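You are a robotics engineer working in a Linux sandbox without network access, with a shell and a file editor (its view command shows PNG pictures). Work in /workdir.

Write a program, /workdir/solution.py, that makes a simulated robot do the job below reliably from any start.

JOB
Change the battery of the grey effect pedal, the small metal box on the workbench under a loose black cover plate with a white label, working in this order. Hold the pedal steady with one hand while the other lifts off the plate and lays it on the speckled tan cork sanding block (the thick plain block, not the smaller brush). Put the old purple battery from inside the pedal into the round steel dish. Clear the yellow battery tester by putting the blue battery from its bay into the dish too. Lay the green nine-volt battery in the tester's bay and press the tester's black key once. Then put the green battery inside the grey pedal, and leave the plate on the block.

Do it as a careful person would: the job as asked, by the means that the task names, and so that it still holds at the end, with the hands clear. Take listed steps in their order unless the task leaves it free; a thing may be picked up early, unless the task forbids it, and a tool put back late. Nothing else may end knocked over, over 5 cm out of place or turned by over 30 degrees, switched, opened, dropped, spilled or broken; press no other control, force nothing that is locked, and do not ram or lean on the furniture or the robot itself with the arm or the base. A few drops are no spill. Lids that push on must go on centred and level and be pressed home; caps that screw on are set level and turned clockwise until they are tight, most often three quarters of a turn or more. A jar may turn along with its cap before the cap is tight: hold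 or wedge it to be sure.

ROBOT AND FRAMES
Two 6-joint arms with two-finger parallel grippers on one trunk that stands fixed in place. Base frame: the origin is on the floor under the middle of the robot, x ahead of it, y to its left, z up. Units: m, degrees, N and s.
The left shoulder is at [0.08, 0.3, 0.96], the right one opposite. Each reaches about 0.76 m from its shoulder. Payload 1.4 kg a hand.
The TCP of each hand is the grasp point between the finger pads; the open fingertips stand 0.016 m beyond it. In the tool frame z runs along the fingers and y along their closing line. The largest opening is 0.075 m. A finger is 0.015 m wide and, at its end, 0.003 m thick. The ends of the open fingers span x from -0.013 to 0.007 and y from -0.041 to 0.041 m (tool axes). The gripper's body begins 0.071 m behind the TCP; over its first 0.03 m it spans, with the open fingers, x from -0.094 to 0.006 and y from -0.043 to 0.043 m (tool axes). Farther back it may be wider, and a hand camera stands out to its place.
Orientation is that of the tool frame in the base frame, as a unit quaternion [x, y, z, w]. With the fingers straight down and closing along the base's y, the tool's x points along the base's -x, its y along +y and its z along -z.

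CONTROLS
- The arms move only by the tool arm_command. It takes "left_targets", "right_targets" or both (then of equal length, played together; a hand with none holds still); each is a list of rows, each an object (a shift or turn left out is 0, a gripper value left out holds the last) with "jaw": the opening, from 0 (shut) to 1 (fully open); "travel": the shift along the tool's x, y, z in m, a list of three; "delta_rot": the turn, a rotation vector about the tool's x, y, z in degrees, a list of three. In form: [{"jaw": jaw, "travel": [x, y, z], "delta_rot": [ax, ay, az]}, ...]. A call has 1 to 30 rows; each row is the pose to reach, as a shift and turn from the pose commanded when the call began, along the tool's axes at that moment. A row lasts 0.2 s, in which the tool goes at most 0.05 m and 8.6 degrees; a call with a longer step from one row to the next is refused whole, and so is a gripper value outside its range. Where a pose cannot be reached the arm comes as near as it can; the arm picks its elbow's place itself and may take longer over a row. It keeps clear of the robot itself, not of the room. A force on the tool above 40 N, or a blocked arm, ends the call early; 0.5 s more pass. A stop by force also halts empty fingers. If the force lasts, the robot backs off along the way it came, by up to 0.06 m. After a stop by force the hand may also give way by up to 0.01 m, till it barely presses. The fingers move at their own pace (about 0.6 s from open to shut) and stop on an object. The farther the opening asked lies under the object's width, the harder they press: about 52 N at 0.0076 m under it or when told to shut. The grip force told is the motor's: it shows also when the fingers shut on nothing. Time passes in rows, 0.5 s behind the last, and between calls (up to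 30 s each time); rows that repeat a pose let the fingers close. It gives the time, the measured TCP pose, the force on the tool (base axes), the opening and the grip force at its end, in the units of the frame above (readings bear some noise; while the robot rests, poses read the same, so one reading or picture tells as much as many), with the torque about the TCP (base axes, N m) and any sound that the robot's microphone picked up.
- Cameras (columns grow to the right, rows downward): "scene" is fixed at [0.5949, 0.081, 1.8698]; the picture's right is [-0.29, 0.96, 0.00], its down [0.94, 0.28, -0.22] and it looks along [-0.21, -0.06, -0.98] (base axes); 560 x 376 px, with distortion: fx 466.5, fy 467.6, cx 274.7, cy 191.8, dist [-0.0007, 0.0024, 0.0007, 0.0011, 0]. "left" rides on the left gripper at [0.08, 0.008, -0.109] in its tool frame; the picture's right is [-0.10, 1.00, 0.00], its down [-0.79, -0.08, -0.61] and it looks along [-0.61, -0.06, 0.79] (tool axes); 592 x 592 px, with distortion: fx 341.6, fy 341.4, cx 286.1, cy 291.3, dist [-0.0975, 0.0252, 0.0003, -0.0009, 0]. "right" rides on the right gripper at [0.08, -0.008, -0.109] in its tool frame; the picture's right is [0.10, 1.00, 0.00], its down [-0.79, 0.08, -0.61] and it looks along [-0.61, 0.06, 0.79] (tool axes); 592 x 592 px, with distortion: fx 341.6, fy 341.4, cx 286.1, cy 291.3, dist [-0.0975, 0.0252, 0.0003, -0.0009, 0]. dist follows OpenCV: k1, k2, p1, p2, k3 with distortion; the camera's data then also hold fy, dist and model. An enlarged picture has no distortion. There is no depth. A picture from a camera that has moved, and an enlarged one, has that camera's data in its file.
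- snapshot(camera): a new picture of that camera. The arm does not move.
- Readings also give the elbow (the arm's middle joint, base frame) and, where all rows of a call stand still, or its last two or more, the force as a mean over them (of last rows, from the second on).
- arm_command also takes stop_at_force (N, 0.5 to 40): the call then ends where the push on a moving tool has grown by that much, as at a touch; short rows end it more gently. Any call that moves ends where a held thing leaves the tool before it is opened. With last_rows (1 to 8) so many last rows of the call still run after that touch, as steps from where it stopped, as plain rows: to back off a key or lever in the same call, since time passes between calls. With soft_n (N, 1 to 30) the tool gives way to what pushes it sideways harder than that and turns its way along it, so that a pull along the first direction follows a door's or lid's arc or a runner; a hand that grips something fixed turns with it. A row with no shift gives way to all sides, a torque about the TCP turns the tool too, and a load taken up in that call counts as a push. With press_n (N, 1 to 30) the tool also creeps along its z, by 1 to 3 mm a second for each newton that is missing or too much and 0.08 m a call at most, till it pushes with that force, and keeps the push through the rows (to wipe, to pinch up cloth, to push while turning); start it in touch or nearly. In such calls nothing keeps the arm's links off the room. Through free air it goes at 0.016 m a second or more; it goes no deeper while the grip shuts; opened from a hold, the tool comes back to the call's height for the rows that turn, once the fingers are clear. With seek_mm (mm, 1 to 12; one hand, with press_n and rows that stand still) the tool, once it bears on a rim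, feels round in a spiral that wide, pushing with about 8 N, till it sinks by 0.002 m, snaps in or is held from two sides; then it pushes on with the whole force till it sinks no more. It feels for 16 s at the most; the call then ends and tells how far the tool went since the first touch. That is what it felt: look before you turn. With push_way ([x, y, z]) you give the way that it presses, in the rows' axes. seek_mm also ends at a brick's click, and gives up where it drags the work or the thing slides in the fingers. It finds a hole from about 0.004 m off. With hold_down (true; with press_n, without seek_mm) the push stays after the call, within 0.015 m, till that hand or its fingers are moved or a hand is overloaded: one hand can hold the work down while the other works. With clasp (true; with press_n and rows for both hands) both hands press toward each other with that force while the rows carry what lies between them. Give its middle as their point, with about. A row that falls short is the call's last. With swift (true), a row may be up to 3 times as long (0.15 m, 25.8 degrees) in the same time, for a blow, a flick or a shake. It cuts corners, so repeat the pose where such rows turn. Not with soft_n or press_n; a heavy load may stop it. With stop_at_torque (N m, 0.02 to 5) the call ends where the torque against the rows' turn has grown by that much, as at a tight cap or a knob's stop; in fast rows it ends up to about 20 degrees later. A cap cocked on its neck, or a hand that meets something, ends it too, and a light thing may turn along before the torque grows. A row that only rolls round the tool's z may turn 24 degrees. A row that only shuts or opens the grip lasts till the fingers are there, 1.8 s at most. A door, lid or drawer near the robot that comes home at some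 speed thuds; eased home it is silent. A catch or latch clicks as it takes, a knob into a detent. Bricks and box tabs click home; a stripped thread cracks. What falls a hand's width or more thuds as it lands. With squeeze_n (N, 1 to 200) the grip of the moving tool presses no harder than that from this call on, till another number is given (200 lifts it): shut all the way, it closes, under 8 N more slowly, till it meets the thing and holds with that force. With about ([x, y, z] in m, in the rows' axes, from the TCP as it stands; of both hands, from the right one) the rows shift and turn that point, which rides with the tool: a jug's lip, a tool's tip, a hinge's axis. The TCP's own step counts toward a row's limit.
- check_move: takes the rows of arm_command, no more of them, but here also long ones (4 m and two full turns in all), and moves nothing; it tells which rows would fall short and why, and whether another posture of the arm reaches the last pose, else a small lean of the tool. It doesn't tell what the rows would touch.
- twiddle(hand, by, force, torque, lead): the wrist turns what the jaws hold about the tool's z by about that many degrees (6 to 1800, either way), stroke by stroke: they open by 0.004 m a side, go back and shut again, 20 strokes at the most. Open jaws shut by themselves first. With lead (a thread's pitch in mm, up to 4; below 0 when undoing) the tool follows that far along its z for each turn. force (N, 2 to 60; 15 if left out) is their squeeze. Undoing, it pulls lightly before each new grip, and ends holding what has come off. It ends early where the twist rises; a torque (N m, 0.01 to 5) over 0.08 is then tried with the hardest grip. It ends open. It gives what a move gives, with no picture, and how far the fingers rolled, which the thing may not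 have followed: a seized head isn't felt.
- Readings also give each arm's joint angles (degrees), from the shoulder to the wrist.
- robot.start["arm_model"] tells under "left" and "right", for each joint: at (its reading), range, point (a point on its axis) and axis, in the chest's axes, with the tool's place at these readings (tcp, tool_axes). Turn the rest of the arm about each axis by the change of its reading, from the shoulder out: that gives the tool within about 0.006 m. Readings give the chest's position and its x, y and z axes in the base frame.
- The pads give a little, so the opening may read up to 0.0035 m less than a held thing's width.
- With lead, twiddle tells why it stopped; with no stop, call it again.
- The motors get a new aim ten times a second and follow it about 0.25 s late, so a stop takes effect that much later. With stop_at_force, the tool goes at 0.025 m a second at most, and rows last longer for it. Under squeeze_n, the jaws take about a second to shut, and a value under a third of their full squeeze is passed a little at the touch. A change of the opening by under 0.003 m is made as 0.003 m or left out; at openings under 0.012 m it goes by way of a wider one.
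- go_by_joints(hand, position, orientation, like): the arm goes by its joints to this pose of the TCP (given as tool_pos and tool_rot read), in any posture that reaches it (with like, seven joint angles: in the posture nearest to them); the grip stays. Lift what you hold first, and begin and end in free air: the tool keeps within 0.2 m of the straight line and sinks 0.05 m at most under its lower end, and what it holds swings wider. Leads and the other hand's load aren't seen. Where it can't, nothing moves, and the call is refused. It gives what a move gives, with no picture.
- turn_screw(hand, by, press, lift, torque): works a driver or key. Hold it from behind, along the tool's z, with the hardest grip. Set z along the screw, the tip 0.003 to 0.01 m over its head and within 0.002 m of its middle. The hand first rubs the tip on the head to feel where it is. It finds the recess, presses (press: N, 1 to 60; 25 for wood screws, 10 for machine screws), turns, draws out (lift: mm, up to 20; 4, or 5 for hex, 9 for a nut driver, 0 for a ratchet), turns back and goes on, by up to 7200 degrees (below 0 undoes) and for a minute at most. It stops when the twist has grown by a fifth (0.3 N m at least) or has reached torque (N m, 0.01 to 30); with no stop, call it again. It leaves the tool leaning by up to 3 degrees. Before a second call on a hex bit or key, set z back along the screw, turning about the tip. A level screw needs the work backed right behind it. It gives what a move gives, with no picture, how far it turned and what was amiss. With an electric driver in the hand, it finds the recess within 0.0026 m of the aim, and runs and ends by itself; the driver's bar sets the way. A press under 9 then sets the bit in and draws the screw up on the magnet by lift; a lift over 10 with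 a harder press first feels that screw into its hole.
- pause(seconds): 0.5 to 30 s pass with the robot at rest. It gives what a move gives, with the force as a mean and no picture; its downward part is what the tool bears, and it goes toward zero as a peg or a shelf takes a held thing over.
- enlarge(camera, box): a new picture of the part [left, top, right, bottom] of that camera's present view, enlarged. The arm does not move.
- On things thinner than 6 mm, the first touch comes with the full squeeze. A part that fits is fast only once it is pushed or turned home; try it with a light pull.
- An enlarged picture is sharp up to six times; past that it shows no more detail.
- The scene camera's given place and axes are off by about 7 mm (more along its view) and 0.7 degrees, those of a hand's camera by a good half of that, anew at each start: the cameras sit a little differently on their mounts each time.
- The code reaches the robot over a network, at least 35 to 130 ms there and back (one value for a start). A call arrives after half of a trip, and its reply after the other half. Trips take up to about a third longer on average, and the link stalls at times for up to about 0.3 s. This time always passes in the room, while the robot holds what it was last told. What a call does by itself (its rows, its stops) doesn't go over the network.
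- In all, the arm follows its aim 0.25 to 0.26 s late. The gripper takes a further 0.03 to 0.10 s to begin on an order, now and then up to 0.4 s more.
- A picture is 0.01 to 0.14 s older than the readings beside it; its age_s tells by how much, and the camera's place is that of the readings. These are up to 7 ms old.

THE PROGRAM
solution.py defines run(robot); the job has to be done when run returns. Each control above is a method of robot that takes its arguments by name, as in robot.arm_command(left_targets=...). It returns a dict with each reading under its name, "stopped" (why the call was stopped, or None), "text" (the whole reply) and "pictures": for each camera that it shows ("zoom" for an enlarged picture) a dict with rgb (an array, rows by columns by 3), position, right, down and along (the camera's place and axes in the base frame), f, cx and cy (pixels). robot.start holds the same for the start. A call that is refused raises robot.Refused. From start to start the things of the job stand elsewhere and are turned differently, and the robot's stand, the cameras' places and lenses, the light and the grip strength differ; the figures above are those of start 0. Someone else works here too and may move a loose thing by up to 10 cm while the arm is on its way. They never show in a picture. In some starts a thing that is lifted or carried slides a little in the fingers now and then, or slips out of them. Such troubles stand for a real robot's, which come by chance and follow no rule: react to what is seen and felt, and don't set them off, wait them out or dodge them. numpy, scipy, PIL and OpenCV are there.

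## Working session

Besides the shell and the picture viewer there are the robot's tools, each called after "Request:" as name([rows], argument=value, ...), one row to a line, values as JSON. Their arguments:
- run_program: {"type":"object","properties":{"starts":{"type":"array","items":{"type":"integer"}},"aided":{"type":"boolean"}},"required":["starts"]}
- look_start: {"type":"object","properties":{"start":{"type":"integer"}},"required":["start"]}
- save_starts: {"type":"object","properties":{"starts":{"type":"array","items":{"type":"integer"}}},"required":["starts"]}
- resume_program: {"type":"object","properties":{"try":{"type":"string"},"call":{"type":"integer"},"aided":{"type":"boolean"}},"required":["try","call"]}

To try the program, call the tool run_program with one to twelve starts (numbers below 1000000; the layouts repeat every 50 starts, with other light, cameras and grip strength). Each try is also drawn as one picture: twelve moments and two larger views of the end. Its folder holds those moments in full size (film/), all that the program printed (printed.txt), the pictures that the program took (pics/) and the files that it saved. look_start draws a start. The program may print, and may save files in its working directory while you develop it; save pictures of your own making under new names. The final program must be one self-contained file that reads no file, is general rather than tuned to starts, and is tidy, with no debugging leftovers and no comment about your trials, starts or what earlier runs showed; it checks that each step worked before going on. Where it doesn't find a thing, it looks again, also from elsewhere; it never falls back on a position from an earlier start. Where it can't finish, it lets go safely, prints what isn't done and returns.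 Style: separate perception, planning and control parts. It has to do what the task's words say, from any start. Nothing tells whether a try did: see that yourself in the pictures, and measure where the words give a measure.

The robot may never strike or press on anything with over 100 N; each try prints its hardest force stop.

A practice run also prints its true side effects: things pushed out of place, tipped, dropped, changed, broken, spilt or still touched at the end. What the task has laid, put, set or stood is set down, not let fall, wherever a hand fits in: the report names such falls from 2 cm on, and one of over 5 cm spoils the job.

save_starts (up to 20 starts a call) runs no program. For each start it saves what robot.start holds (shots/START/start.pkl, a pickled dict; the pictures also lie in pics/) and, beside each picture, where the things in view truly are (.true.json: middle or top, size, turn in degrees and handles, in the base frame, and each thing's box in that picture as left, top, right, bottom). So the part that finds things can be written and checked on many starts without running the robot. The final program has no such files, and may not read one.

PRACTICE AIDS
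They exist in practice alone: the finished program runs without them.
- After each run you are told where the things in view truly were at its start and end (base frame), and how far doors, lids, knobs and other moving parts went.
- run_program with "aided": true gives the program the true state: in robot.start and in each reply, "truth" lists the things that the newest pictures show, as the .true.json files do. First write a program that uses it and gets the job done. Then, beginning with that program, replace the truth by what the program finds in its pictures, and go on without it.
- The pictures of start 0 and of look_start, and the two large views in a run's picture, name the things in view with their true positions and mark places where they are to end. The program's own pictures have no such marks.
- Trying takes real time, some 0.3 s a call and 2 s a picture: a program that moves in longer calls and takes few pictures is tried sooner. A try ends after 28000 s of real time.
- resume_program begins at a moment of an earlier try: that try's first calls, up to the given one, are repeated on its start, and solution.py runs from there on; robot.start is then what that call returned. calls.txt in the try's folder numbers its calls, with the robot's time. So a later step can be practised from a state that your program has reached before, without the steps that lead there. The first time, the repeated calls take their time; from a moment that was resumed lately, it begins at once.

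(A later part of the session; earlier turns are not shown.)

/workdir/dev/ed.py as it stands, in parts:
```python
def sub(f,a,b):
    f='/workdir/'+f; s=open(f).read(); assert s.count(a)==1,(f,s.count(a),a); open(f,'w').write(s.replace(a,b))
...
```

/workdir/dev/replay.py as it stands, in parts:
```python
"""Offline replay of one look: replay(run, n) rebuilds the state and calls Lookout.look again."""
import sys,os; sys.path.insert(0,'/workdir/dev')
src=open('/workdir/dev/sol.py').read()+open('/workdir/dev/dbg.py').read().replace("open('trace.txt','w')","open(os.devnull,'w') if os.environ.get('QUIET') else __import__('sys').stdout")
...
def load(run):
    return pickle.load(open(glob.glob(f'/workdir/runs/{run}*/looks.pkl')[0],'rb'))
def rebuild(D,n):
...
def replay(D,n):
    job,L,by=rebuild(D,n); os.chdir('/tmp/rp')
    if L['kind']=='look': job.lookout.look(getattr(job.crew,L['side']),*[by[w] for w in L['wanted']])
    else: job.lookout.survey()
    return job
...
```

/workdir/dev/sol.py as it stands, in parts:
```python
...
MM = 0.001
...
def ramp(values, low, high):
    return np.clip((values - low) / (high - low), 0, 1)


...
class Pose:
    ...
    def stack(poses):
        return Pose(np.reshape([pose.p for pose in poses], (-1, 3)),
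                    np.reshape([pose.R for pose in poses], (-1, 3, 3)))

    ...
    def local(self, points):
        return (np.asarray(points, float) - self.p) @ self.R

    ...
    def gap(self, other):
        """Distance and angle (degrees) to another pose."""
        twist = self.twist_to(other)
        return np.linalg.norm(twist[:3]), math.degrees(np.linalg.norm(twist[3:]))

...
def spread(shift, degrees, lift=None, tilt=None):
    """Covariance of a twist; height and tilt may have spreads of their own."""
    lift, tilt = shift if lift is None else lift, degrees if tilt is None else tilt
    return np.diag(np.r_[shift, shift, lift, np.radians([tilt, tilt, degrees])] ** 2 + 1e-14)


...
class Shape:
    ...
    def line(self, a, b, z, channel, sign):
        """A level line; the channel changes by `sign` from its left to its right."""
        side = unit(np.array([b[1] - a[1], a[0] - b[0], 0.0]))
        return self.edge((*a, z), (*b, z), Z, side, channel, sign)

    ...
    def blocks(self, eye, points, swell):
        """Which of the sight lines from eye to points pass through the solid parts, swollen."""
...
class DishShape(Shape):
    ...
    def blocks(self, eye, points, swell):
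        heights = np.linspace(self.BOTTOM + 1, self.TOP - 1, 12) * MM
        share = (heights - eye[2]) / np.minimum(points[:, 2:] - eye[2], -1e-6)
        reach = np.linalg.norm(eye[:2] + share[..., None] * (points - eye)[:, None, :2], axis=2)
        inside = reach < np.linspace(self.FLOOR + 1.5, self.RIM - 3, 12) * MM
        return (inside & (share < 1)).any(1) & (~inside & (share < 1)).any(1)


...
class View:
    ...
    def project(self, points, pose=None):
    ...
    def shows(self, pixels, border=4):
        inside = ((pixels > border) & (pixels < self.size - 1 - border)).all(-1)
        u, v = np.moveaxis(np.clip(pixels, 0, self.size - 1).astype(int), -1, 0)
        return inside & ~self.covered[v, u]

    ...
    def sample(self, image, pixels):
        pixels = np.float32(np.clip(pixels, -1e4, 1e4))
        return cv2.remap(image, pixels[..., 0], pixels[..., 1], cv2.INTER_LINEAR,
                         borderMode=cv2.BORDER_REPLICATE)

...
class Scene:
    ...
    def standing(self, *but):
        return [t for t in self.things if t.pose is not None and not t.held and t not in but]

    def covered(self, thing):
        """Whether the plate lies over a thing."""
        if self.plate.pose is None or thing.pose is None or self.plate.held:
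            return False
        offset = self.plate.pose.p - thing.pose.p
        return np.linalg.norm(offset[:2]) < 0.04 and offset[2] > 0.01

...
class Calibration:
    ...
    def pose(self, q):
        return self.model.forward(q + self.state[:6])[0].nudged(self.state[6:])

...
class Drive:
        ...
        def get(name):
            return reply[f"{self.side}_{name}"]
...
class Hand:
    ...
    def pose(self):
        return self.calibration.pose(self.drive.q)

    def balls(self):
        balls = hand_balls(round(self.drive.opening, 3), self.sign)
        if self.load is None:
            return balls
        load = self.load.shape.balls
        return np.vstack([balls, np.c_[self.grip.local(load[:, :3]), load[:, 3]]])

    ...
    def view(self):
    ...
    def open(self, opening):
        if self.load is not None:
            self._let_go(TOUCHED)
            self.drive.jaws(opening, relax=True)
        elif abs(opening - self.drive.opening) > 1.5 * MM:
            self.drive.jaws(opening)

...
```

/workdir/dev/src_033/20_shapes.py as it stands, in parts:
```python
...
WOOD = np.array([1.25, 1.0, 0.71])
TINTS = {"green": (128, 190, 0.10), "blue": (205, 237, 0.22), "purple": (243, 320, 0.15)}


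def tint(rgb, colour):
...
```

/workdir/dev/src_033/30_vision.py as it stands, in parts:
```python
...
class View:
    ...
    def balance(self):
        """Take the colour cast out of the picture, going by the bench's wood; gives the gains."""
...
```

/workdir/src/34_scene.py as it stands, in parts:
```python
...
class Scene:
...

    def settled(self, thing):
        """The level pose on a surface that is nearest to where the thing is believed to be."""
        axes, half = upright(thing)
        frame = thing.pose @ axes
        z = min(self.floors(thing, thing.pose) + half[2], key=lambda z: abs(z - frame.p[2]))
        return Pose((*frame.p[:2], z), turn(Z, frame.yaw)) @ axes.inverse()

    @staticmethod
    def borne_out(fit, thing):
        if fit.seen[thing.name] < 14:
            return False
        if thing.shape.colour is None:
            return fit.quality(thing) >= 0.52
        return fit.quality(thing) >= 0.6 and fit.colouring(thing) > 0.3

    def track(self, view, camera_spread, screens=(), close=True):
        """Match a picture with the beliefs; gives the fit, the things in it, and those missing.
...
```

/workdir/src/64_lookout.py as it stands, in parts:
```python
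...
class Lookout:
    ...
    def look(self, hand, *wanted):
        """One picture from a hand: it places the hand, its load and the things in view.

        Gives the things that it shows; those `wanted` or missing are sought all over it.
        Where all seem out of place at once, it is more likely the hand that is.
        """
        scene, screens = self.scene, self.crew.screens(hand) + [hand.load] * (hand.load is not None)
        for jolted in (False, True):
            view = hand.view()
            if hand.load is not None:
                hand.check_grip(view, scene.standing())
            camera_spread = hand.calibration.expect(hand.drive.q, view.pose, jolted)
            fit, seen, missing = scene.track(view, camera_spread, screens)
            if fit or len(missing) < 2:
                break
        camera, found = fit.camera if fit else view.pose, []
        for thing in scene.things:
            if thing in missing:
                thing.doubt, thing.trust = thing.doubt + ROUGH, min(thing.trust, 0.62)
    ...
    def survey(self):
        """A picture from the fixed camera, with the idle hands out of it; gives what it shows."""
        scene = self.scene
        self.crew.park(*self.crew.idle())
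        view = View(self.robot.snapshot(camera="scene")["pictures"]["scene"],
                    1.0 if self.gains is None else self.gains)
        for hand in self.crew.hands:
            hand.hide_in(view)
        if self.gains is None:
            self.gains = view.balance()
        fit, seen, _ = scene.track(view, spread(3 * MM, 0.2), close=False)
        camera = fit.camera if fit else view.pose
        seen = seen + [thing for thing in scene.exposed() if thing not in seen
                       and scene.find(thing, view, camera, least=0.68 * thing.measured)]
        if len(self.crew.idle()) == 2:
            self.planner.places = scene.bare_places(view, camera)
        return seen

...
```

View /workdir/view/a.png

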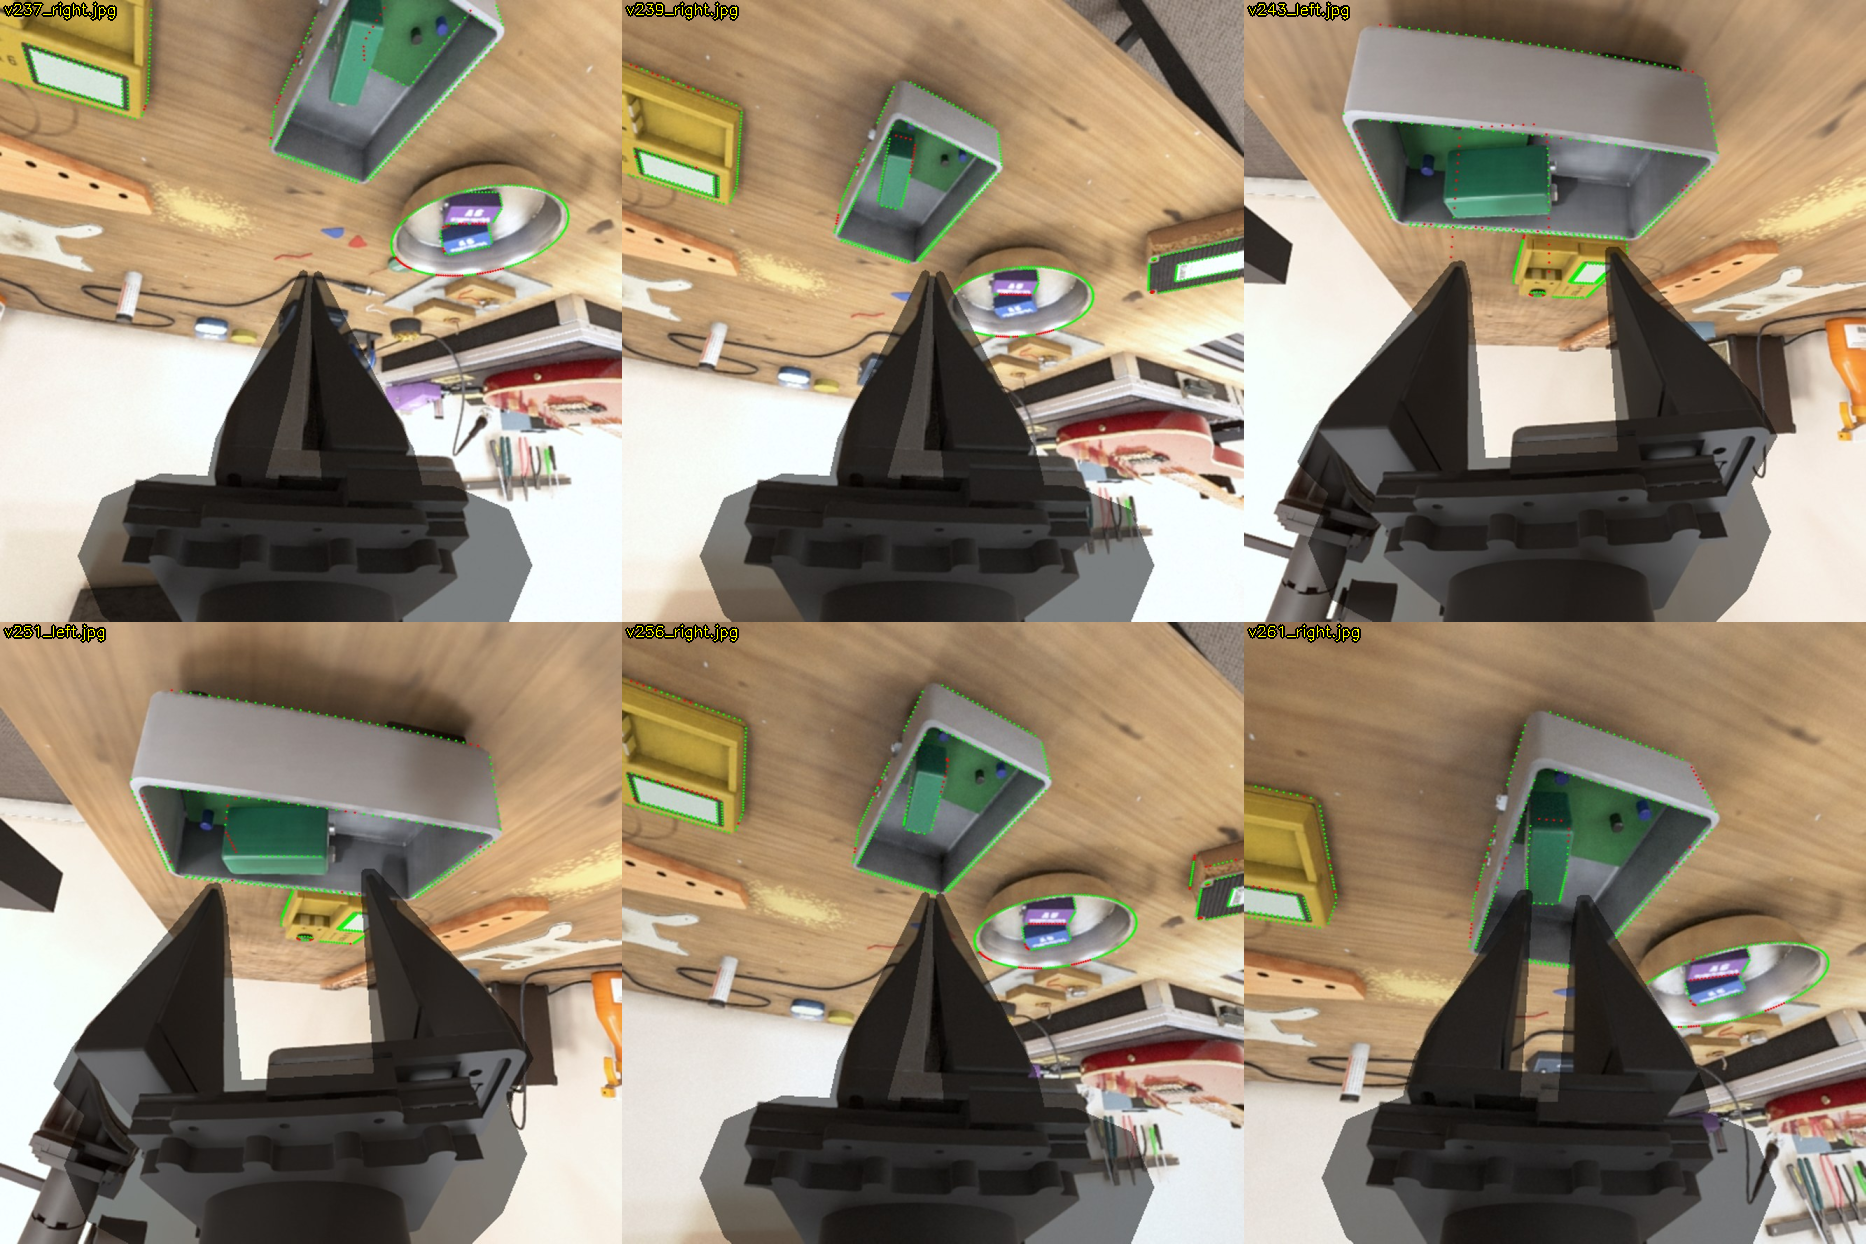

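```bash
cd /workdir; cat > dev/t73.py <<'EOF'
import sys,os; os.environ['QUIET']='1'; sys.path.insert(0,'/workdir/dev')
from replay import *
D=load('034_start107'); rows=[]
for n in (192,212,208,256):
    j=replay(D,n); view,cam=j.lookout.last; ims=[]
    for z in (-8,-5.5,-3,0):
        g=np.mgrid[-40:40:0.25,-65:65:0.25]; pts=np.stack([g[1],-g[0],np.full(g[0].shape,z)],-1)*MM
        im=view.sample(view.rgb,view.project(j.scene.pedal.pose(pts.reshape(-1,3)).reshape(pts.shape),cam))
        im=np.uint8(np.clip(im[...,::-1]*1.5,0,255)).copy()
        for x in range(-60,61,10): cv2.line(im,((x+65)*4,0),((x+65)*4,320),(255,255,255) if x else (0,0,255),1)
        for y in range(-30,31,10): cv2.line(im,(0,(y+40)*4),(520,(y+40)*4),(255,255,255) if y else (0,0,255),1)
        cv2.putText(im,f'{n} z={z}',(5,20),0,0.7,(0,255,255),2); ims.append(im)
    rows.append(np.hstack(ims))
cv2.imwrite('/workdir/view/a.png',cv2.resize(np.vstack(rows),None,fx=0.85,fy=0.85,interpolation=cv2.INTER_AREA))
EOF
OMP_NUM_THREADS=1 timeout 560 python3 dev/t73.py
```

```text
(no output)
```

View /workdir/view/a.png

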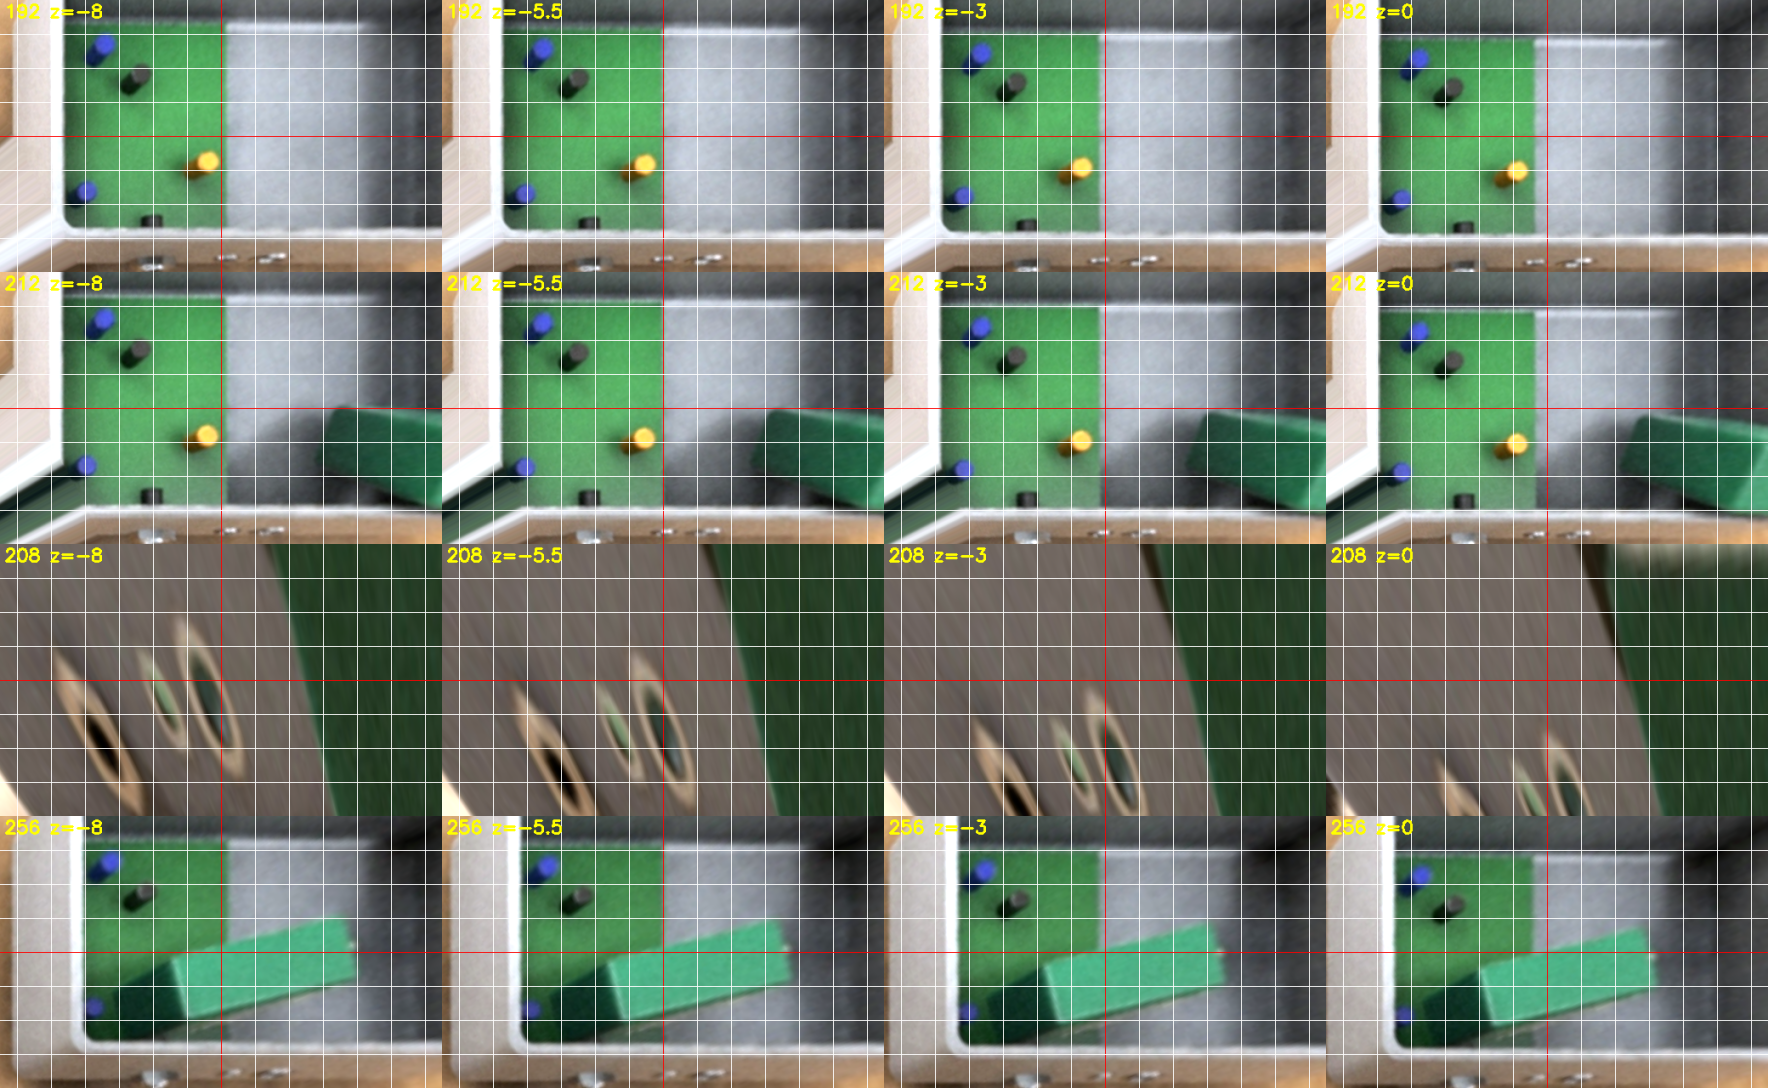

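```bash
cd /workdir; cat src/30_vision.py
```

```text
# ======================================================================================
# Perception: pictures, and fitting shapes to them
# ======================================================================================

# How well the pose of a thing is known: from afar, from close by, after a touch, after a fall.
ROUGH, FINE = spread(4 * MM, 4, 0, 0), spread(0.8 * MM, 0.8, 0, 0)
TOUCHED, TUMBLED = spread(3 * MM, 4, 0.3 * MM, 0.3), spread(5 * MM, 10, 4 * MM, 14)


class View:
    """One picture with its lens, and the pose at which its camera is believed to be."""

    def __init__(self, picture, gains=1.0):
        self.rgb = np.float32(picture["rgb"] * gains)
        axes = np.array([picture["right"], picture["down"], picture["along"]]).T
        self.pose = Pose(picture["position"], Rotation.from_matrix(axes).as_matrix())
        self.focal = np.array([picture["f"], picture.get("fy", picture["f"])])
        self.centre = np.array([picture["cx"], picture["cy"]])
        self.dist = picture.get("dist", np.zeros(5))
        self.size = np.array(self.rgb.shape[1::-1])
        self.covered = np.zeros(self.rgb.shape[:2], bool)
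        self._cache = {}

    def project(self, points, pose=None):
        local = (pose or self.pose).local(points)
        depth = np.maximum(local[..., 2], 1e-3)
        x, y = np.clip(local[..., 0] / depth, -1e3, 1e3), np.clip(local[..., 1] / depth, -1e3, 1e3)
        k1, k2, p1, p2, k3 = self.dist
        r = np.minimum(x * x + y * y, 2.5)
        gain = 1 + r * (k1 + r * (k2 + r * k3))
        bent = (x * gain + 2 * p1 * x * y + p2 * (r + 2 * x * x),
                y * gain + 2 * p2 * x * y + p1 * (r + 2 * y * y))
        return np.stack(bent, -1) * self.focal + self.centre

    def shows(self, pixels, border=4):
        inside = ((pixels > border) & (pixels < self.size - 1 - border)).all(-1)
        u, v = np.moveaxis(np.clip(pixels, 0, self.size - 1).astype(int), -1, 0)
        return inside & ~self.covered[v, u]

    def cover(self, points, radii):
        """Mark the hull of these balls as hidden."""
        depth = self.pose.local(points)[:, 2]
        ahead = depth > 0.02
        if ahead.any():
            ring = np.exp(1j * np.arange(8) * np.pi / 4).view(float).reshape(-1, 2)
            rims = (self.project(points[ahead])[:, None]
                    + ring * (radii[ahead] * self.focal[0] / depth[ahead])[:, None, None])
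            hull = cv2.convexHull(np.int32(np.clip(rims, -5000, 5000)).reshape(-1, 2))
            cv2.fillConvexPoly(self.covered.view(np.uint8), hull, 1)

    def balance(self):
        """Take the colour cast out of the picture, going by the bench's wood; gives the gains."""
        bench = np.mgrid[0.36:0.7:0.005, -0.4:0.4:0.005, BENCH:1].reshape(3, -1).T
        pixels = self.project(bench)
        u, v = pixels[self.shows(pixels)].astype(int).T
        ratios = self.rgb[v, u] / np.maximum(self.rgb[v, u, 1:2], 1)
        wood = ratios[(ratios[:, 0] - ratios[:, 2] > 0.15) & (self.rgb[v, u, 1] > 50)]
        gains = np.clip(WOOD / np.median(wood, 0), 0.8, 1.2) ** 0.65 if len(wood) > 200 else 1.0
        self.rgb, self._cache = np.float32(self.rgb * gains), {}
        return gains

    def channel(self, name):
        if name not in self._cache:
            self._cache[name] = np.float32(CHANNELS[name](cv2.GaussianBlur(self.rgb, (0, 0), 0.7)))
        return self._cache[name]

    def sample(self, image, pixels):
        pixels = np.float32(np.clip(pixels, -1e4, 1e4))
        return cv2.remap(image, pixels[..., 0], pixels[..., 1], cv2.INTER_LINEAR,
                         borderMode=cv2.BORDER_REPLICATE)

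    def response(self, channel, sector, shrink):
        """How much of an edge faces the way of `sector` (of 16), in a shrunk picture."""
        key = (channel, sector, shrink)
        if key not in self._cache:
            if (channel, shrink) not in self._cache:
                small = cv2.resize(self.channel(channel), None, fx=1 / shrink, fy=1 / shrink,
                                   interpolation=cv2.INTER_AREA)
                self._cache[channel, shrink] = [cv2.Sobel(small, cv2.CV_32F, *d) / 4
                                                for d in ((1, 0), (0, 1))]
            gx, gy = self._cache[channel, shrink]
            c, s = math.cos(sector * np.pi / 8), math.sin(sector * np.pi / 8)
            edge = np.clip((gx * c + gy * s - np.abs(gy * c - gx * s) - 0.04) / 0.45, 0, 1)
            edge = cv2.GaussianBlur(cv2.dilate(edge, np.ones((2, 2)), anchor=(0, 0)), (0, 0), 0.8)
            self._cache[key] = edge
        return self._cache[key]


class Thing:
    """A shape with the pose at which it is believed to be (None while that is unknown).

    `doubt` is that pose's covariance and `trust` the best match that a close picture gave it.
    A hand also has a `spine`, the middle line of its arm.
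    """

    def __init__(self, name, shape, pose=None, spine=None):
        self.name, self.shape, self.pose, self.spine = name, shape, pose, spine
        self.doubt, self.trust = ROUGH, 0.0
        self.held = self.handled = self.fell = False

    @property
    def measured(self):
        return self.pose is not None and self.doubt[0, 0] < (2 * MM) ** 2

    @property
    def top(self):
        return self.pose(self.shape.balls[:, :3])[:, 2].max()

    def at(self, pose):
        return Thing(self.name, self.shape, pose)


def in_sight(view, camera, points, owner, others):
    """Which of the points on a thing are in the picture, hidden neither by it nor by others."""
    keep = view.shows(view.project(points, camera)) & (camera.local(points)[:, 2] > 0.03)
    ends = points + unit(camera.p - points) * 2.5 * MM
    for thing in (owner, *others):
        if keep.any():
            local, swell = thing.pose.local, -1.2 * MM if thing is owner else 0.5 * MM
            keep[keep] = ~thing.shape.blocks(local(camera.p), local(ends[keep]), swell)
    return keep


class Edges:
    """The edge samples of a thing that a camera should see."""

    def __init__(self, view, camera, thing, others=()):
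        rows, pose = thing.shape.rows, thing.pose
        if thing.shape.side_rows is not None and unit(camera.p - pose.p)[2] < 0.56:
            rows = thing.shape.side_rows
        points = pose(rows[:, 0:3])
        tangent, face, side = (rows[:, k:k + 3] @ pose.R.T for k in (3, 6, 9))
        sight = unit(camera.p - points)
        facing, siding = (face * sight).sum(1), (side * sight).sum(1)
        rounded = rows[:, 12] >= 0
        outward = unit(np.cross(tangent, sight))
        outward *= np.sign((outward * (face + side)).sum(1))[:, None]
        points += outward * np.maximum(rows[:, 12:13], 0)
        side = np.where(rounded[:, None], outward, side)
        keep = np.where(rounded, facing * siding < 0, facing > 0.12)
        self.possible = max(1, keep.sum())
        keep[keep] = in_sight(view, camera, points[keep], thing, others)
        self.points, self.pixels = points[keep], view.project(points[keep], camera)
        self.along = unit(view.project(self.points + tangent[keep] * 1e-4, camera) - self.pixels)
        across = view.project(self.points + side[keep] * 1e-4, camera) - self.pixels
        self.normal = self.along[:, ::-1] * [1, -1]
        self.normal *= (np.sign((self.normal * across).sum(1)) * rows[keep, 14])[:, None]
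        self.channels = rows[keep, 13].astype(int)

    def __len__(self):
        return len(self.points)

    def match(self, view, reach):
        """Offset along each normal to the likeliest edge in the picture, and its strength."""
        steps = np.arange(-math.ceil(reach) - 2.0, math.ceil(reach) + 2.5, 0.5)
        line = self.pixels[:, None] + steps[:, None] * self.normal[:, None]
        profile = np.zeros(line.shape[:2])
        for index in np.unique(self.channels):
            mine, image = self.channels == index, view.channel(CHANNEL_NAMES[index])
            profile[mine] = np.mean([view.sample(image, line[mine] + k * self.along[mine, None])
                                     for k in (-1.5, 0.0, 1.5)], 0)
        rise = profile[:, 4:] - profile[:, :-4]
        left, mid, right, steps = rise[:, :-2], rise[:, 1:-1], rise[:, 2:], steps[3:-3]
        worth = np.sqrt(np.maximum(mid, 0)) * np.exp(-0.5 * (steps / reach) ** 2)
        best = np.argmax(worth * ((mid >= left) & (mid > right)), 1)
        a, b, c = (v[np.arange(len(best)), best] for v in (left, mid, right))
        peak = (b >= a) & (b > c)
        offset = steps[best] + 0.25 * (c - a) / np.maximum(2 * b - a - c, 1e-6) * peak
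        tinted = self.channels >= CHANNEL_NAMES.index("green")
        if tinted.any():
            # In a blurred picture, colour spills from the brighter side of an edge to the darker.
            astride = offset[:, None, None] + [[-2], [2]]
            beside = self.pixels[:, None] + astride * self.normal[:, None]
            outside, inside = view.sample(view.channel("log light"), beside).T
            offset = offset + 1.5 * (inside - outside) * tinted
        return offset, np.clip((b - 0.04) / 0.16, 0, 1) * peak


class Fit:
    """Joint fit of a camera's pose and of things' poses to the edges in one picture.

    `subjects` pairs each thing with the covariance of its pose; `others` only hide edges.
    """

    def __init__(self, view, camera_spread, subjects, others=(), camera=None):
        self.view, self.others = view, list(others)
        self.priors = [camera or view.pose] + [thing.pose for thing, _ in subjects]
        self.spreads = [camera_spread] + [cov for _, cov in subjects]
        self.things = [thing for thing, _ in subjects]
        self.poses = list(self.priors)
        self.matched, self.seen, self.shown, self.cost = {}, {}, {}, 0.0
        self.information = self._prior()[0]

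    @property
    def camera(self):
        return self.poses[0]

    def _index(self, thing):
        return 1 + [subject.name for subject in self.things].index(thing.name)

    def pose_of(self, thing):
        return self.poses[self._index(thing)]

    def covariance(self, thing=None):
        """What doubt is left about a thing's pose, or about the camera's."""
        k = 0 if thing is None else 6 * self._index(thing)
        return np.linalg.inv(self.information)[k:k + 6, k:k + 6]

    def _placed(self):
        return [thing.at(pose) for thing, pose in zip(self.things, self.poses[1:])]

    def _beside(self, thing):
        return [other for other in self._placed() + self.others if other.name != thing.name]

    def edges(self):
        return [Edges(self.view, self.camera, t, self._beside(t)) for t in self._placed()]

    def colouring(self, thing):
        """The share of a battery's visible faces that have its colour."""
        grid = np.mgrid[-1:1:13j, -1:1:7j, -1:1:5j].reshape(3, -1).T
        normals = np.where(np.abs(grid) == 1, grid, 0)
        pose, face = self.pose_of(thing), np.abs(normals).sum(1) == 1
        points = pose(grid[face] * (thing.shape.extent - X * 1.5 * MM) - X * 1.5 * MM)
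        facing = np.maximum((normals[face] @ pose.R.T * unit(self.camera.p - points)).sum(1), 0)
        facing *= in_sight(self.view, self.camera, points, thing.at(pose), self._beside(thing))
        colours = self.view.sample(self.view.rgb, self.view.project(points, self.camera)[None])
        return tint(colours, thing.shape.colour)[0] @ facing / max(facing.sum(), 1.0)

    def _slopes(self, points, k):
        """Pixel motion of points on thing k for a twist of the camera and of that thing."""
        pixels = self.view.project(points, self.camera)
        shift = np.stack([(self.view.project(points + a * 1e-5, self.camera) - pixels) / 1e-5
                          for a in np.eye(3)], -1)
        slopes = np.zeros((len(points), 2, 6 * len(self.poses)))
        for index, sign in ((0, -1), (k + 1, 1)):
            arm = (points - self.poses[index].p)[:, None]
            slopes[..., 6 * index:6 * index + 6] = sign * np.concatenate(
                [shift, np.cross(arm, shift)], -1)
        return slopes

    def _prior(self):
        weight = np.zeros((6 * len(self.poses),) * 2)
        for k, cov in enumerate(self.spreads):
            weight[6 * k:6 * k + 6, 6 * k:6 * k + 6] = np.linalg.inv(cov)
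        return weight, np.concatenate([a.twist_to(b) for a, b in zip(self.priors, self.poses)])

    def _step(self, slopes, offsets, weights):
        weight, drift = self._prior()
        self.information = slopes.T @ (slopes * weights[:, None]) + weight
        step = np.linalg.solve(self.information, slopes.T @ (offsets * weights) - weight @ drift)
        self.poses = [pose.nudged(twist) for pose, twist in zip(self.poses, step.reshape(-1, 6))]

    def refine(self, reaches=(7, 5, 4, 3, 2, 1.5, 1.5)):
        for reach in reaches:
            parts = []
            for k, edges in enumerate(self.edges()):
                if len(edges):
                    offset, strength = edges.match(self.view, reach)
                    slopes = np.einsum("ni,nij->nj", edges.normal, self._slopes(edges.points, k))
                    weight = strength / (1 + (2 * offset / reach) ** 2) / (0.6 + 0.4 * reach) ** 2
                    parts.append((slopes, offset, weight))
            if parts:
                self._step(*map(np.concatenate, zip(*parts)))
        for thing, edges in zip(self.things, self.edges()):
            good = 0.0
            if len(edges):
                offset, strength = edges.match(self.view, 2.0)
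                slack = 1.0 + 0.35 * MM * self.view.focal[0] / np.linalg.norm(
                    edges.points - self.camera.p, axis=1)
                good = (strength * np.exp(-0.5 * (offset / slack) ** 2)).sum()
            self.matched[thing.name], self.seen[thing.name] = good, len(edges)
            self.shown[thing.name] = len(edges) / edges.possible
        weight, drift = self._prior()
        self.cost = drift @ weight @ drift
        return self

    def quality(self, thing):
        """The share of the thing's visible edges that the picture bears out."""
        return self.matched[thing.name] / max(self.seen[thing.name], 12)

    def search(self, draws=24, keep=3):
        """Refine from the best of several starts, each slid over the picture to fit."""
        random = np.random.default_rng(0)
        roots = [np.linalg.cholesky(cov) for cov in self.spreads]
        edges = self.edges()
        if not sum(map(len, edges)):
            return self.refine(())
        slopes = np.concatenate([self._slopes(e.points, k) for k, e in enumerate(edges)]).mean(0)
        wander = slopes @ np.linalg.inv(self._prior()[0]) @ slopes.T
        radius = float(np.clip(3 * math.sqrt(np.linalg.eigvalsh(wander)[-1]), 8, 150))
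        extent = np.ptp(np.concatenate([e.pixels for e in edges]), axis=0).max()
        shrink = int(np.clip(extent / 45, 1, 4))
        starts = []
        for draw in range(draws):
            self.poses = [prior.nudged(root @ random.normal(size=6) * (draw > 0))
                          for prior, root in zip(self.priors, roots)]
            self._slide(edges, None)
            found = self.edges()
            score, shift = self._best_shift(found, radius, shrink)
            if score > 0:
                self._slide(found, shift)
                weight, drift = self._prior()
                starts.append((score - 0.3 * drift @ weight @ drift, draw, self.poses))
        results = []
        for poses in [self.priors] + [s[2] for s in sorted(starts, reverse=True)[:keep]]:
            self.poses = poses
            self.refine((2 * shrink + 2, 1.5 * shrink + 1.5, 4, 3, 2))
            merit = sum(self.matched.values()) - 0.25 * sum(self.seen.values()) - 0.5 * self.cost
            results.append((merit, len(results), self.poses))
        self.poses = max(results)[2]
        return self.refine((3, 2, 1.5, 1.5))

    def _slide(self, edges, shift):
        """Move the poses so that the edges land `shift` pixels on (None: where `edges` were)."""
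        slopes, offsets = [], []
        for k, e in enumerate(edges):
            if len(e):
                points = e.points if shift is not None else self.poses[k + 1](
                    self.priors[k + 1].local(e.points))
                slopes.append(self._slopes(points, k))
                offsets.append(e.pixels - self.view.project(points, self.camera)
                               + (0 if shift is None else shift))
        slopes, offsets = np.concatenate(slopes), np.concatenate(offsets)
        if shift is None:
            slopes, offsets = slopes.mean(0), offsets.mean(0)
            cov = np.linalg.inv(self._prior()[0])
            step = cov @ slopes.T @ np.linalg.solve(slopes @ cov @ slopes.T + np.eye(2), offsets)
            self.poses = [p.nudged(t) for p, t in zip(self.poses, step.reshape(-1, 6))]
        else:
            self._step(slopes.reshape(-1, slopes.shape[-1]), offsets.ravel(),
                       np.full(offsets.size, 0.1))

    def _best_shift(self, edges, radius, shrink):
        r = math.ceil(radius / shrink)
        score = np.zeros((2 * r + 1, 2 * r + 1), np.float32)
        for e in edges:
            angles, cells = np.arctan2(*e.normal.T[::-1]), (e.pixels // shrink).astype(int)
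            sectors = np.round(angles * 8 / np.pi).astype(int) % 16
            for (u, v), sector, channel in zip(cells, sectors, e.channels):
                patch = self.view.response(CHANNEL_NAMES[channel], sector, shrink)[
                    max(v - r, 0):v + r + 1, max(u - r, 0):u + r + 1]
                top, left = max(r - v, 0), max(r - u, 0)
                score[top:top + patch.shape[0], left:left + patch.shape[1]] += patch
        v, u = np.unravel_index(score.argmax(), score.shape)
        return float(score[v, u]), np.array([u - r, v - r], float) * shrink
```

```bash
cd /workdir; cat > dev/t74.py <<'EOF'
"""Hue of the board and of the green battery in the hand cameras, after balancing."""
import sys,os; os.environ['QUIET']='1'; sys.path.insert(0,'/workdir/dev')
from replay import *
P=builtins.print
for f in sorted(glob.glob('/workdir/runs/03[034]*/looks.pkl')):
    run=f.split('/')[3]; D=pickle.load(open(f,'rb')); LL=[l for l in D['looks'] if 'n' in l and l['kind']=='look']
    out={}
    for L in LL[::-1][:14]+LL[14:24]:
        job,L,by=rebuild(D,L['n']); h=getattr(job.crew,L['side']); s=job.scene
        if s.covered(s.pedal) or s.pedal.pose is None: continue
        view=h.view(); others=s.standing()+[h.load]*(h.load is not None)
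        g=np.mgrid[-1:1:7j,-1:1:7j].reshape(2,-1).T
        for nm,t,pts in (('board',s.pedal,np.c_[g*[14,14]+[-22,4],np.full(49,-6.5)]*MM),('top',s.green,np.c_[g*[16,8],np.full(49,8.6)]*MM),('side',s.green,np.c_[g[:,0]*16,np.full(49,13.1),g[:,1]*4]*MM),('side',s.green,np.c_[g[:,0]*16,np.full(49,-13.1),g[:,1]*4]*MM),('side',s.green,np.c_[np.full(49,-24.2),g*[8,4]]*MM)):
            if t.pose is None: continue
            w=t.pose(pts); px=view.project(w); ok=view.shows(px)
            for o in others:
                if o.pose is not None: ok&=~o.shape.blocks(o.pose.local(view.pose.p),o.pose.local(w),-0.5*MM if o is t else 2*MM)
            if ok.sum()<15: continue
            c=view.sample(view.rgb,px[ok][None])[0]; hsv=cv2.cvtColor(c[None],cv2.COLOR_RGB2HSV)[0]; k=hsv[:,1]>0.2
            if k.sum()>8: out.setdefault((L['side'][0],nm),[]).append(np.median(hsv[k,0]))
    P(run[4:],' '.join('%s%s %.0f'%(a,b[0],np.median(v)) for (a,b),v in sorted(out.items())))
EOF
OMP_NUM_THREADS=1 timeout 560 python3 dev/t74.py
```

```text
start39 lb 130 ls 154 lt 152 rb 132 rs 153 rt 155
start52 lb 131 ls 150 lt 156 rb 131 rs 142 rt 152
start54 lb 131 ls 150 lt 102 rb 125 rs 150 rt 151
start55 lb 129 ls 148 lt 129 rb 134 rs 157 rt 158
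start62 lb 127 ls 136 lt 157 rb 133 rs 147 rt 154
start65 lb 129 ls 121 lt 154 rb 133 rs 149 rt 154
start66 lb 127 rb 136 rs 149 rt 148
start67 lb 129 ls 45 lt 154 rb 132 rs 135 rt 153
start68 lb 131 ls 134 lt 39 rb 133 rs 150 rt 154
start69 lb 130 lt 156 rb 134 rs 141 rt 158
start70 ls 77 lt 157 rb 132 rs 134 rt 155
start71 lb 133 rb 132 rs 118 rt 152
start100 lb 132 ls 126 lt 159 rb 131 rs 145 rt 154
start101 lb 131 ls 154 lt 159 rb 132 rs 145 rt 152
start102 lb 130 ls 150 lt 155 rb 134 rs 149 rt 156
start103 lb 126 ls 133 lt 148 rb 131 rs 144 rt 152
start104 lb 128 ls 145 lt 135 rb 125 rs 151 rt 149
start105 lb 129 ls 149 lt 106 rb 136 rs 151 rt 154
start84 lb 131 ls 127 lt 153 rb 135 rs 149 rt 157
start85 ls 60 lt 138 rb 131 rs 149 rt 152
start86 lb 132 ls 151 lt 151 rb 132 rs 129 rt 151
start87 lb 131 ls 145 lt 153 rb 133 rs 147 rt 151
start88 lb 131 ls 135 lt 154 rb 133 rs 150 rt 147
start89 lb 125 ls 124 lt 152 rb 127 rs 125 rt 153
start106 lb 128 ls 72 lt 158 rb 133 rs 147 rt 148
start107 ls 147 lt 145 rb 128 rs 152 rt 138
start108 rb 133 rs 147 rt 150
start109 lb 129 ls 135 lt 152 rb 133 rs 144 rt 152
start110 lb 131 ls 67 lt 154 rb 134 rs 143 rt 152
start111 lb 132 ls 149 lt 158 rb 133 rs 150 rt 145
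start112 lb 133 ls 142 lt 161 rb 134 rs 145 rt 157
start113 lb 130 ls 103 lt 150 rb 132 rs 152 rt 145
start114 lb 130 rb 133 rs 152 rt 156
start115 lb 128 lt 150 rb 132 rs 148 rt 153
start85 ls 56 lt 142 rb 131 rs 147 rt 147
start89 lb 125 lt 151 rb 127 rs 146 rt 151
```

```bash
cd /workdir; python3 - <<'EOF'
import sys; sys.path.insert(0,'/workdir/dev')
from ed import *
sub('src/30_vision.py','''    def cover(self, points, radii):
        """Mark the hull of these balls as hidden."""
        depth = self.pose.local(points)[:, 2]
        ahead = depth > 0.02
        if ahead.any():
            ring = np.exp(1j * np.arange(8) * np.pi / 4).view(float).reshape(-1, 2)
            rims = (self.project(points[ahead])[:, None]
                    + ring * (radii[ahead] * self.focal[0] / depth[ahead])[:, None, None])
            hull = cv2.convexHull(np.int32(np.clip(rims, -5000, 5000)).reshape(-1, 2))
            cv2.fillConvexPoly(self.covered.view(np.uint8), hull, 1)
''','''    def hull(self, points, radii):
        """Which pixels lie within the hull of these balls."""
        depth, mask = self.pose.local(points)[:, 2], np.zeros(self.covered.shape, np.uint8)
        ahead = depth > 0.02
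        if ahead.any():
            ring = np.exp(1j * np.arange(8) * np.pi / 4).view(float).reshape(-1, 2)
            rims = (self.project(points[ahead])[:, None]
                    + ring * (radii[ahead] * self.focal[0] / depth[ahead])[:, None, None])
            corners = cv2.convexHull(np.int32(np.clip(rims, -5000, 5000)).reshape(-1, 2))
            cv2.fillConvexPoly(mask, corners, 1)
        return mask > 0

    def cover(self, points, radii):
        """Mark the hull of these balls as hidden."""
        self.covered |= self.hull(points, radii)

    def fade(self, mask, low, high):
        """Turn grey what has a hue within these bounds, where the mask is set."""
        hue = cv2.cvtColor(cv2.GaussianBlur(self.rgb, (0, 0), 1.0), cv2.COLOR_RGB2HSV)[..., 0]
        share = (mask * ramp(hue, low - 4, low + 4) * ramp(hue, high + 4, high - 4))[..., None]
        self.rgb += np.float32(share * (self.rgb.mean(-1, keepdims=True) - self.rgb))
        self._cache = {}
''')
sub('src/34_scene.py','''    @staticmethod
    def borne_out(fit, thing):''','''    def fade_board(self, view):
        """The pedal's circuit board is nearly as green as the battery that may fall onto it."""
        if self.pedal.pose is not None and self.green.handled and not self.green.held:
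            rim = self.pedal.pose(np.mgrid[-54:55:108, -30:31:60, 24:25].reshape(3, -1).T * MM)
            view.fade(view.hull(rim, np.full(4, 3 * MM)), *BOARD_HUES)

    @staticmethod
    def borne_out(fit, thing):''')
sub('src/20_shapes.py','''TINTS = {"green": (128, 190, 0.10), "blue": (205, 237, 0.22), "purple": (243, 320, 0.15)}
''','''TINTS = {"green": (128, 190, 0.10), "blue": (205, 237, 0.22), "purple": (243, 320, 0.15)}
BOARD_HUES = (80, 141)
''')
sub('src/64_lookout.py','''            view = hand.view()
            if hand.load''','''            view = hand.view()
            scene.fade_board(view)
            if hand.load''')
sub('src/64_lookout.py','''            self.gains = view.balance()
        fit, seen, _ = scene.track(view, spread(3''','''            self.gains = view.balance()
        scene.fade_board(view)
        fit, seen, _ = scene.track(view, spread(3''')
EOF
dev/build.sh dev/dbg.py
cat > dev/t75.py <<'EOF'
"""Replays a run's looks in a chain for one thing (its belief is carried from look to look)."""
import sys,os; os.environ['QUIET']='1'; sys.path.insert(0,'/workdir/dev')
from replay import *
import time
P=builtins.print
D=load(sys.argv[1]); a,b=int(sys.argv[2]),int(sys.argv[3]); name=sys.argv[4]; carry=None; os.chdir('/tmp/rp')
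for L in D['looks']:
    if a<=L.get('n',-1)<=b:
        job,L,by=rebuild(D,L['n']); t=by[name]; t.fell=True
        if carry: t.pose,t.doubt,t.trust=carry
        before=t.pose; t0=time.time()
        seen=job.lookout.look(getattr(job.crew,L['side']),*[by[w] for w in L['wanted']]) if L['kind']=='look' else job.lookout.survey()
        carry=t.pose,t.doubt,t.trust; tr=L['truth'].get(name)
        P(L['n'],L.get('side'),t in seen,'trust %.2f'%t.trust,'err',(t.pose.p-tr['middle'])*1e3,'x',t.pose.R[:,0].round(2).tolist(),'z',t.pose.R[:,2].round(2).tolist(),'jump %.1f %.1f'%(t.pose.gap(before)[0]*1e3,t.pose.gap(before)[1]),'%.0fs'%(time.time()-t0))
EOF
OMP_NUM_THREADS=1 timeout 560 python3 dev/t75.py 034_start107 237 290 "green battery"
```

```text
Traceback (most recent call last):
  File "/workdir/dev/t75.py", line 14, in <module>
    P(L['n'],L.get('side'),t in seen,'trust %.2f'%t.trust,'err',(t.pose.p-tr['middle'])*1e3,'x',t.pose.R[:,0].round(2).tolist(),'z',t.pose.R[:,2].round(2).tolist(),'jump %.1f %.1f'%(t.pose.gap(before)[0]*1e3,t.pose.gap(before)[1]),'%.0fs'%(time.time()-t0))
                                                                          ~~^^^^^^^^^^
KeyError: 'middle'
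```

```bash
cd /workdir; sed -n 30,200p dev/dbg.py | cut -c1-260
```

```text
    def g(self,*a,**k):
        if before: before(self,*a,**k)
        t=time.process_time(); r=f(self,*a,**k)
        if after: after(self,r,time.process_time()-t,*a,**k)
        return r
    setattr(cls,name,g)
_fits=[]
for _n in('search','refine'): _wrap(Fit,_n,after=lambda f,r,t,*a,**k:_fits.append(f) if not _fits or _fits[-1] is not f else None)
def _draw(job,tag):
    if not _fits: return
    im=np.uint8(255*np.clip(_fits[-1].view.rgb[:,:,::-1]/255,0,1)**0.8); im[_fits[-1].view.covered]//=2; im=cv2.resize(im,None,fx=1.5,fy=1.5,interpolation=cv2.INTER_CUBIC); done=set()
    for f in _fits[::-1]:
        for t,e in zip(f.things,f.edges()):
            if t.name in done or not len(e): continue
            done.add(t.name); o,s=e.match(f.view,2)
            for p,oo,ss in zip(e.pixels,o,s):
                q=(p+.5)*1.5-.5; cv2.circle(im,(int(q[0]*16),int(q[1]*16)),16,(0,255,0) if ss>.5 and abs(oo)<1.5 else (0,0,255),-1,cv2.LINE_AA,4)
    cv2.imwrite(f'v{job.robot.picn:03d}_{tag}.jpg',im,[1,88])
def _things(job,seen):
    Q={}
    for f in _fits:
        for t in f.things:
            if t.name in f.matched: Q[t.name]=(f.quality(t),f.seen[t.name])
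    o=[]
    for t in job.scene.things:
        if t.name in Q:
            tr=job.robot.truth.get(t.name); e=''
            if tr and t.pose is not None: e=f" e{(t.pose.p-tr['centre'])*1e3}{wrap(t.pose.yaw-tr['yaw'],360 if 'batt' in t.name else 180):.0f}" if t.name!='dish' else f" e{(t.pose.p-tr['centre'])*1e3}"
            o.append(f"{t.name[:3]}{'' if t in seen else '*' if t.held else '?'} {Q[t.name][0]:.2f}/{Q[t.name][1]}{e}")
    return ' | '.join(o)
_looks=[]
def _save(L,kind,hand,w):
    def P(p): return None if p is None else (p.p.copy(),p.R.copy())
    _looks.append(dict(kind=kind,side=hand and hand.side,wanted=[t.name for t in w],opened=not L.scene.covered(L.scene.pedal),things=[(t.name,P(t.pose),t.doubt.copy(),t.held) for t in L.scene.things],trust={t.name:t.trust for t in L.scene.things},
        hands={h.side:dict(q=h.drive.q.copy(),opening=h.drive.opening,state=h.calibration.state.copy(),cov=h.calibration.cov.copy(),last=h.calibration.last,mount=P(h.mount),gains=h.gains,load=h.load and h.load.name,grip=P(h.grip),firm=P(h.firm_grip)) for h in 
def _keep(L):
    p=dict(L.robot.pic); p['rgb']=cv2.imencode('.jpg',p['rgb'][:,:,::-1],[1,97,cv2.IMWRITE_JPEG_SAMPLING_FACTOR,cv2.IMWRITE_JPEG_SAMPLING_FACTOR_444])[1]
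    _looks[-1].update(pic=p,n=L.robot.picn,truth=dict(L.robot.truth),after=[(t.name,t.pose and (t.pose.p,t.pose.R)) for t in L.scene.things])
def _prelook(job,hand,*w): _fits.clear(); hand.before=hand.pose; _save(job,'look',hand,w)
def _look(job,seen,t,hand,*w):
    note(f'  look #{job.robot.picn} {hand.side} {t:.1f}s/m{hand.calibration.spare(hand.pose):.0f} corr',hand.before.twist_to(hand.pose)*np.r_[[1e3]*3,[57.3]*3],_things(job,seen)); _draw(job,hand.side); _keep(job)
    if hand.load is not None: G=hand.grip.inverse(); note('     grip',G.p*1e3,'SLID' if hand.grip is hand.firm_grip else '',_ypr(hand.pose),'load tilt',np.degrees(np.arcsin(hand.load.pose.R[2,:2])))
_wrap(Lookout,'look',_prelook,_look)
_wrap(Lookout,'survey',lambda j:(_fits.clear(),j.crew.park(*j.crew.idle()),_save(j,'survey',None,())),lambda j,seen,t:(note(f'  survey #{j.robot.picn} {t:.1f}s',_things(j,seen)),_draw(j,'scene'),_keep(j)))
_wrap(Hand,'calibrate_mount',lambda h:_fits.clear(),lambda h,r,t:note('  mount',h.side,r,h.mount.p*1e3,_fits[-1].quality(_fits[-1].things[0])))
_wrap(Hand,'steer',lambda h,g,tol:note('  steer miss',h.miss(g)*[1e3,1e3,1e3,1],'angle %.1f'%h.pose.gap(g)[1]))
_wrap(Hand,'lower',None,lambda h,r,t,p,*a,**k:note('  lowered; off by',(h.pose.p-p)*1e3,a,k))
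_wrap(Job,'approach',lambda j,m,*a,**k:note(' approach',_mv(m)))
_wrap(Planner,'next_carry',None,lambda j,r,t,*a:note(f' plan {t:.1f}s',r and (_mv(r[0]),'->',r[1].anchor.name,getattr(r[1],'places',[''])[0])))
_wrap(Job,'move',lambda j,t,*a,**k:note('MOVE',t.name))
_wrap(Lookout,'inspect',lambda j,t,*a,**k:note('INSPECT',t.name))
def print(*a): builtins.print(*a); note('PRINT',*a)
def main(spy): Job(spy).run()
def run(robot):
    t=time.time(); spy=Spy(robot)
    try: main(spy)
    except Exception: note(traceback.format_exc()); builtins.print(traceback.format_exc()[-500:])
    pickle.dump(dict(start={k:v for k,v in robot.start.items() if k!='pictures'},looks=_looks),open('looks.pkl','wb'))
    note('TRUTH',*[f"{k[:3]} {np.array(v['centre'])*1e3} yaw {v.get('yaw')} tilt {v.get('tilt')};" for k,v in spy.truth.items()])
    builtins.print('real time %.0f'%(time.time()-t))
_wrap(Job,'slide_in',lambda j,m,w:note('  slide in',w*1e3))
```

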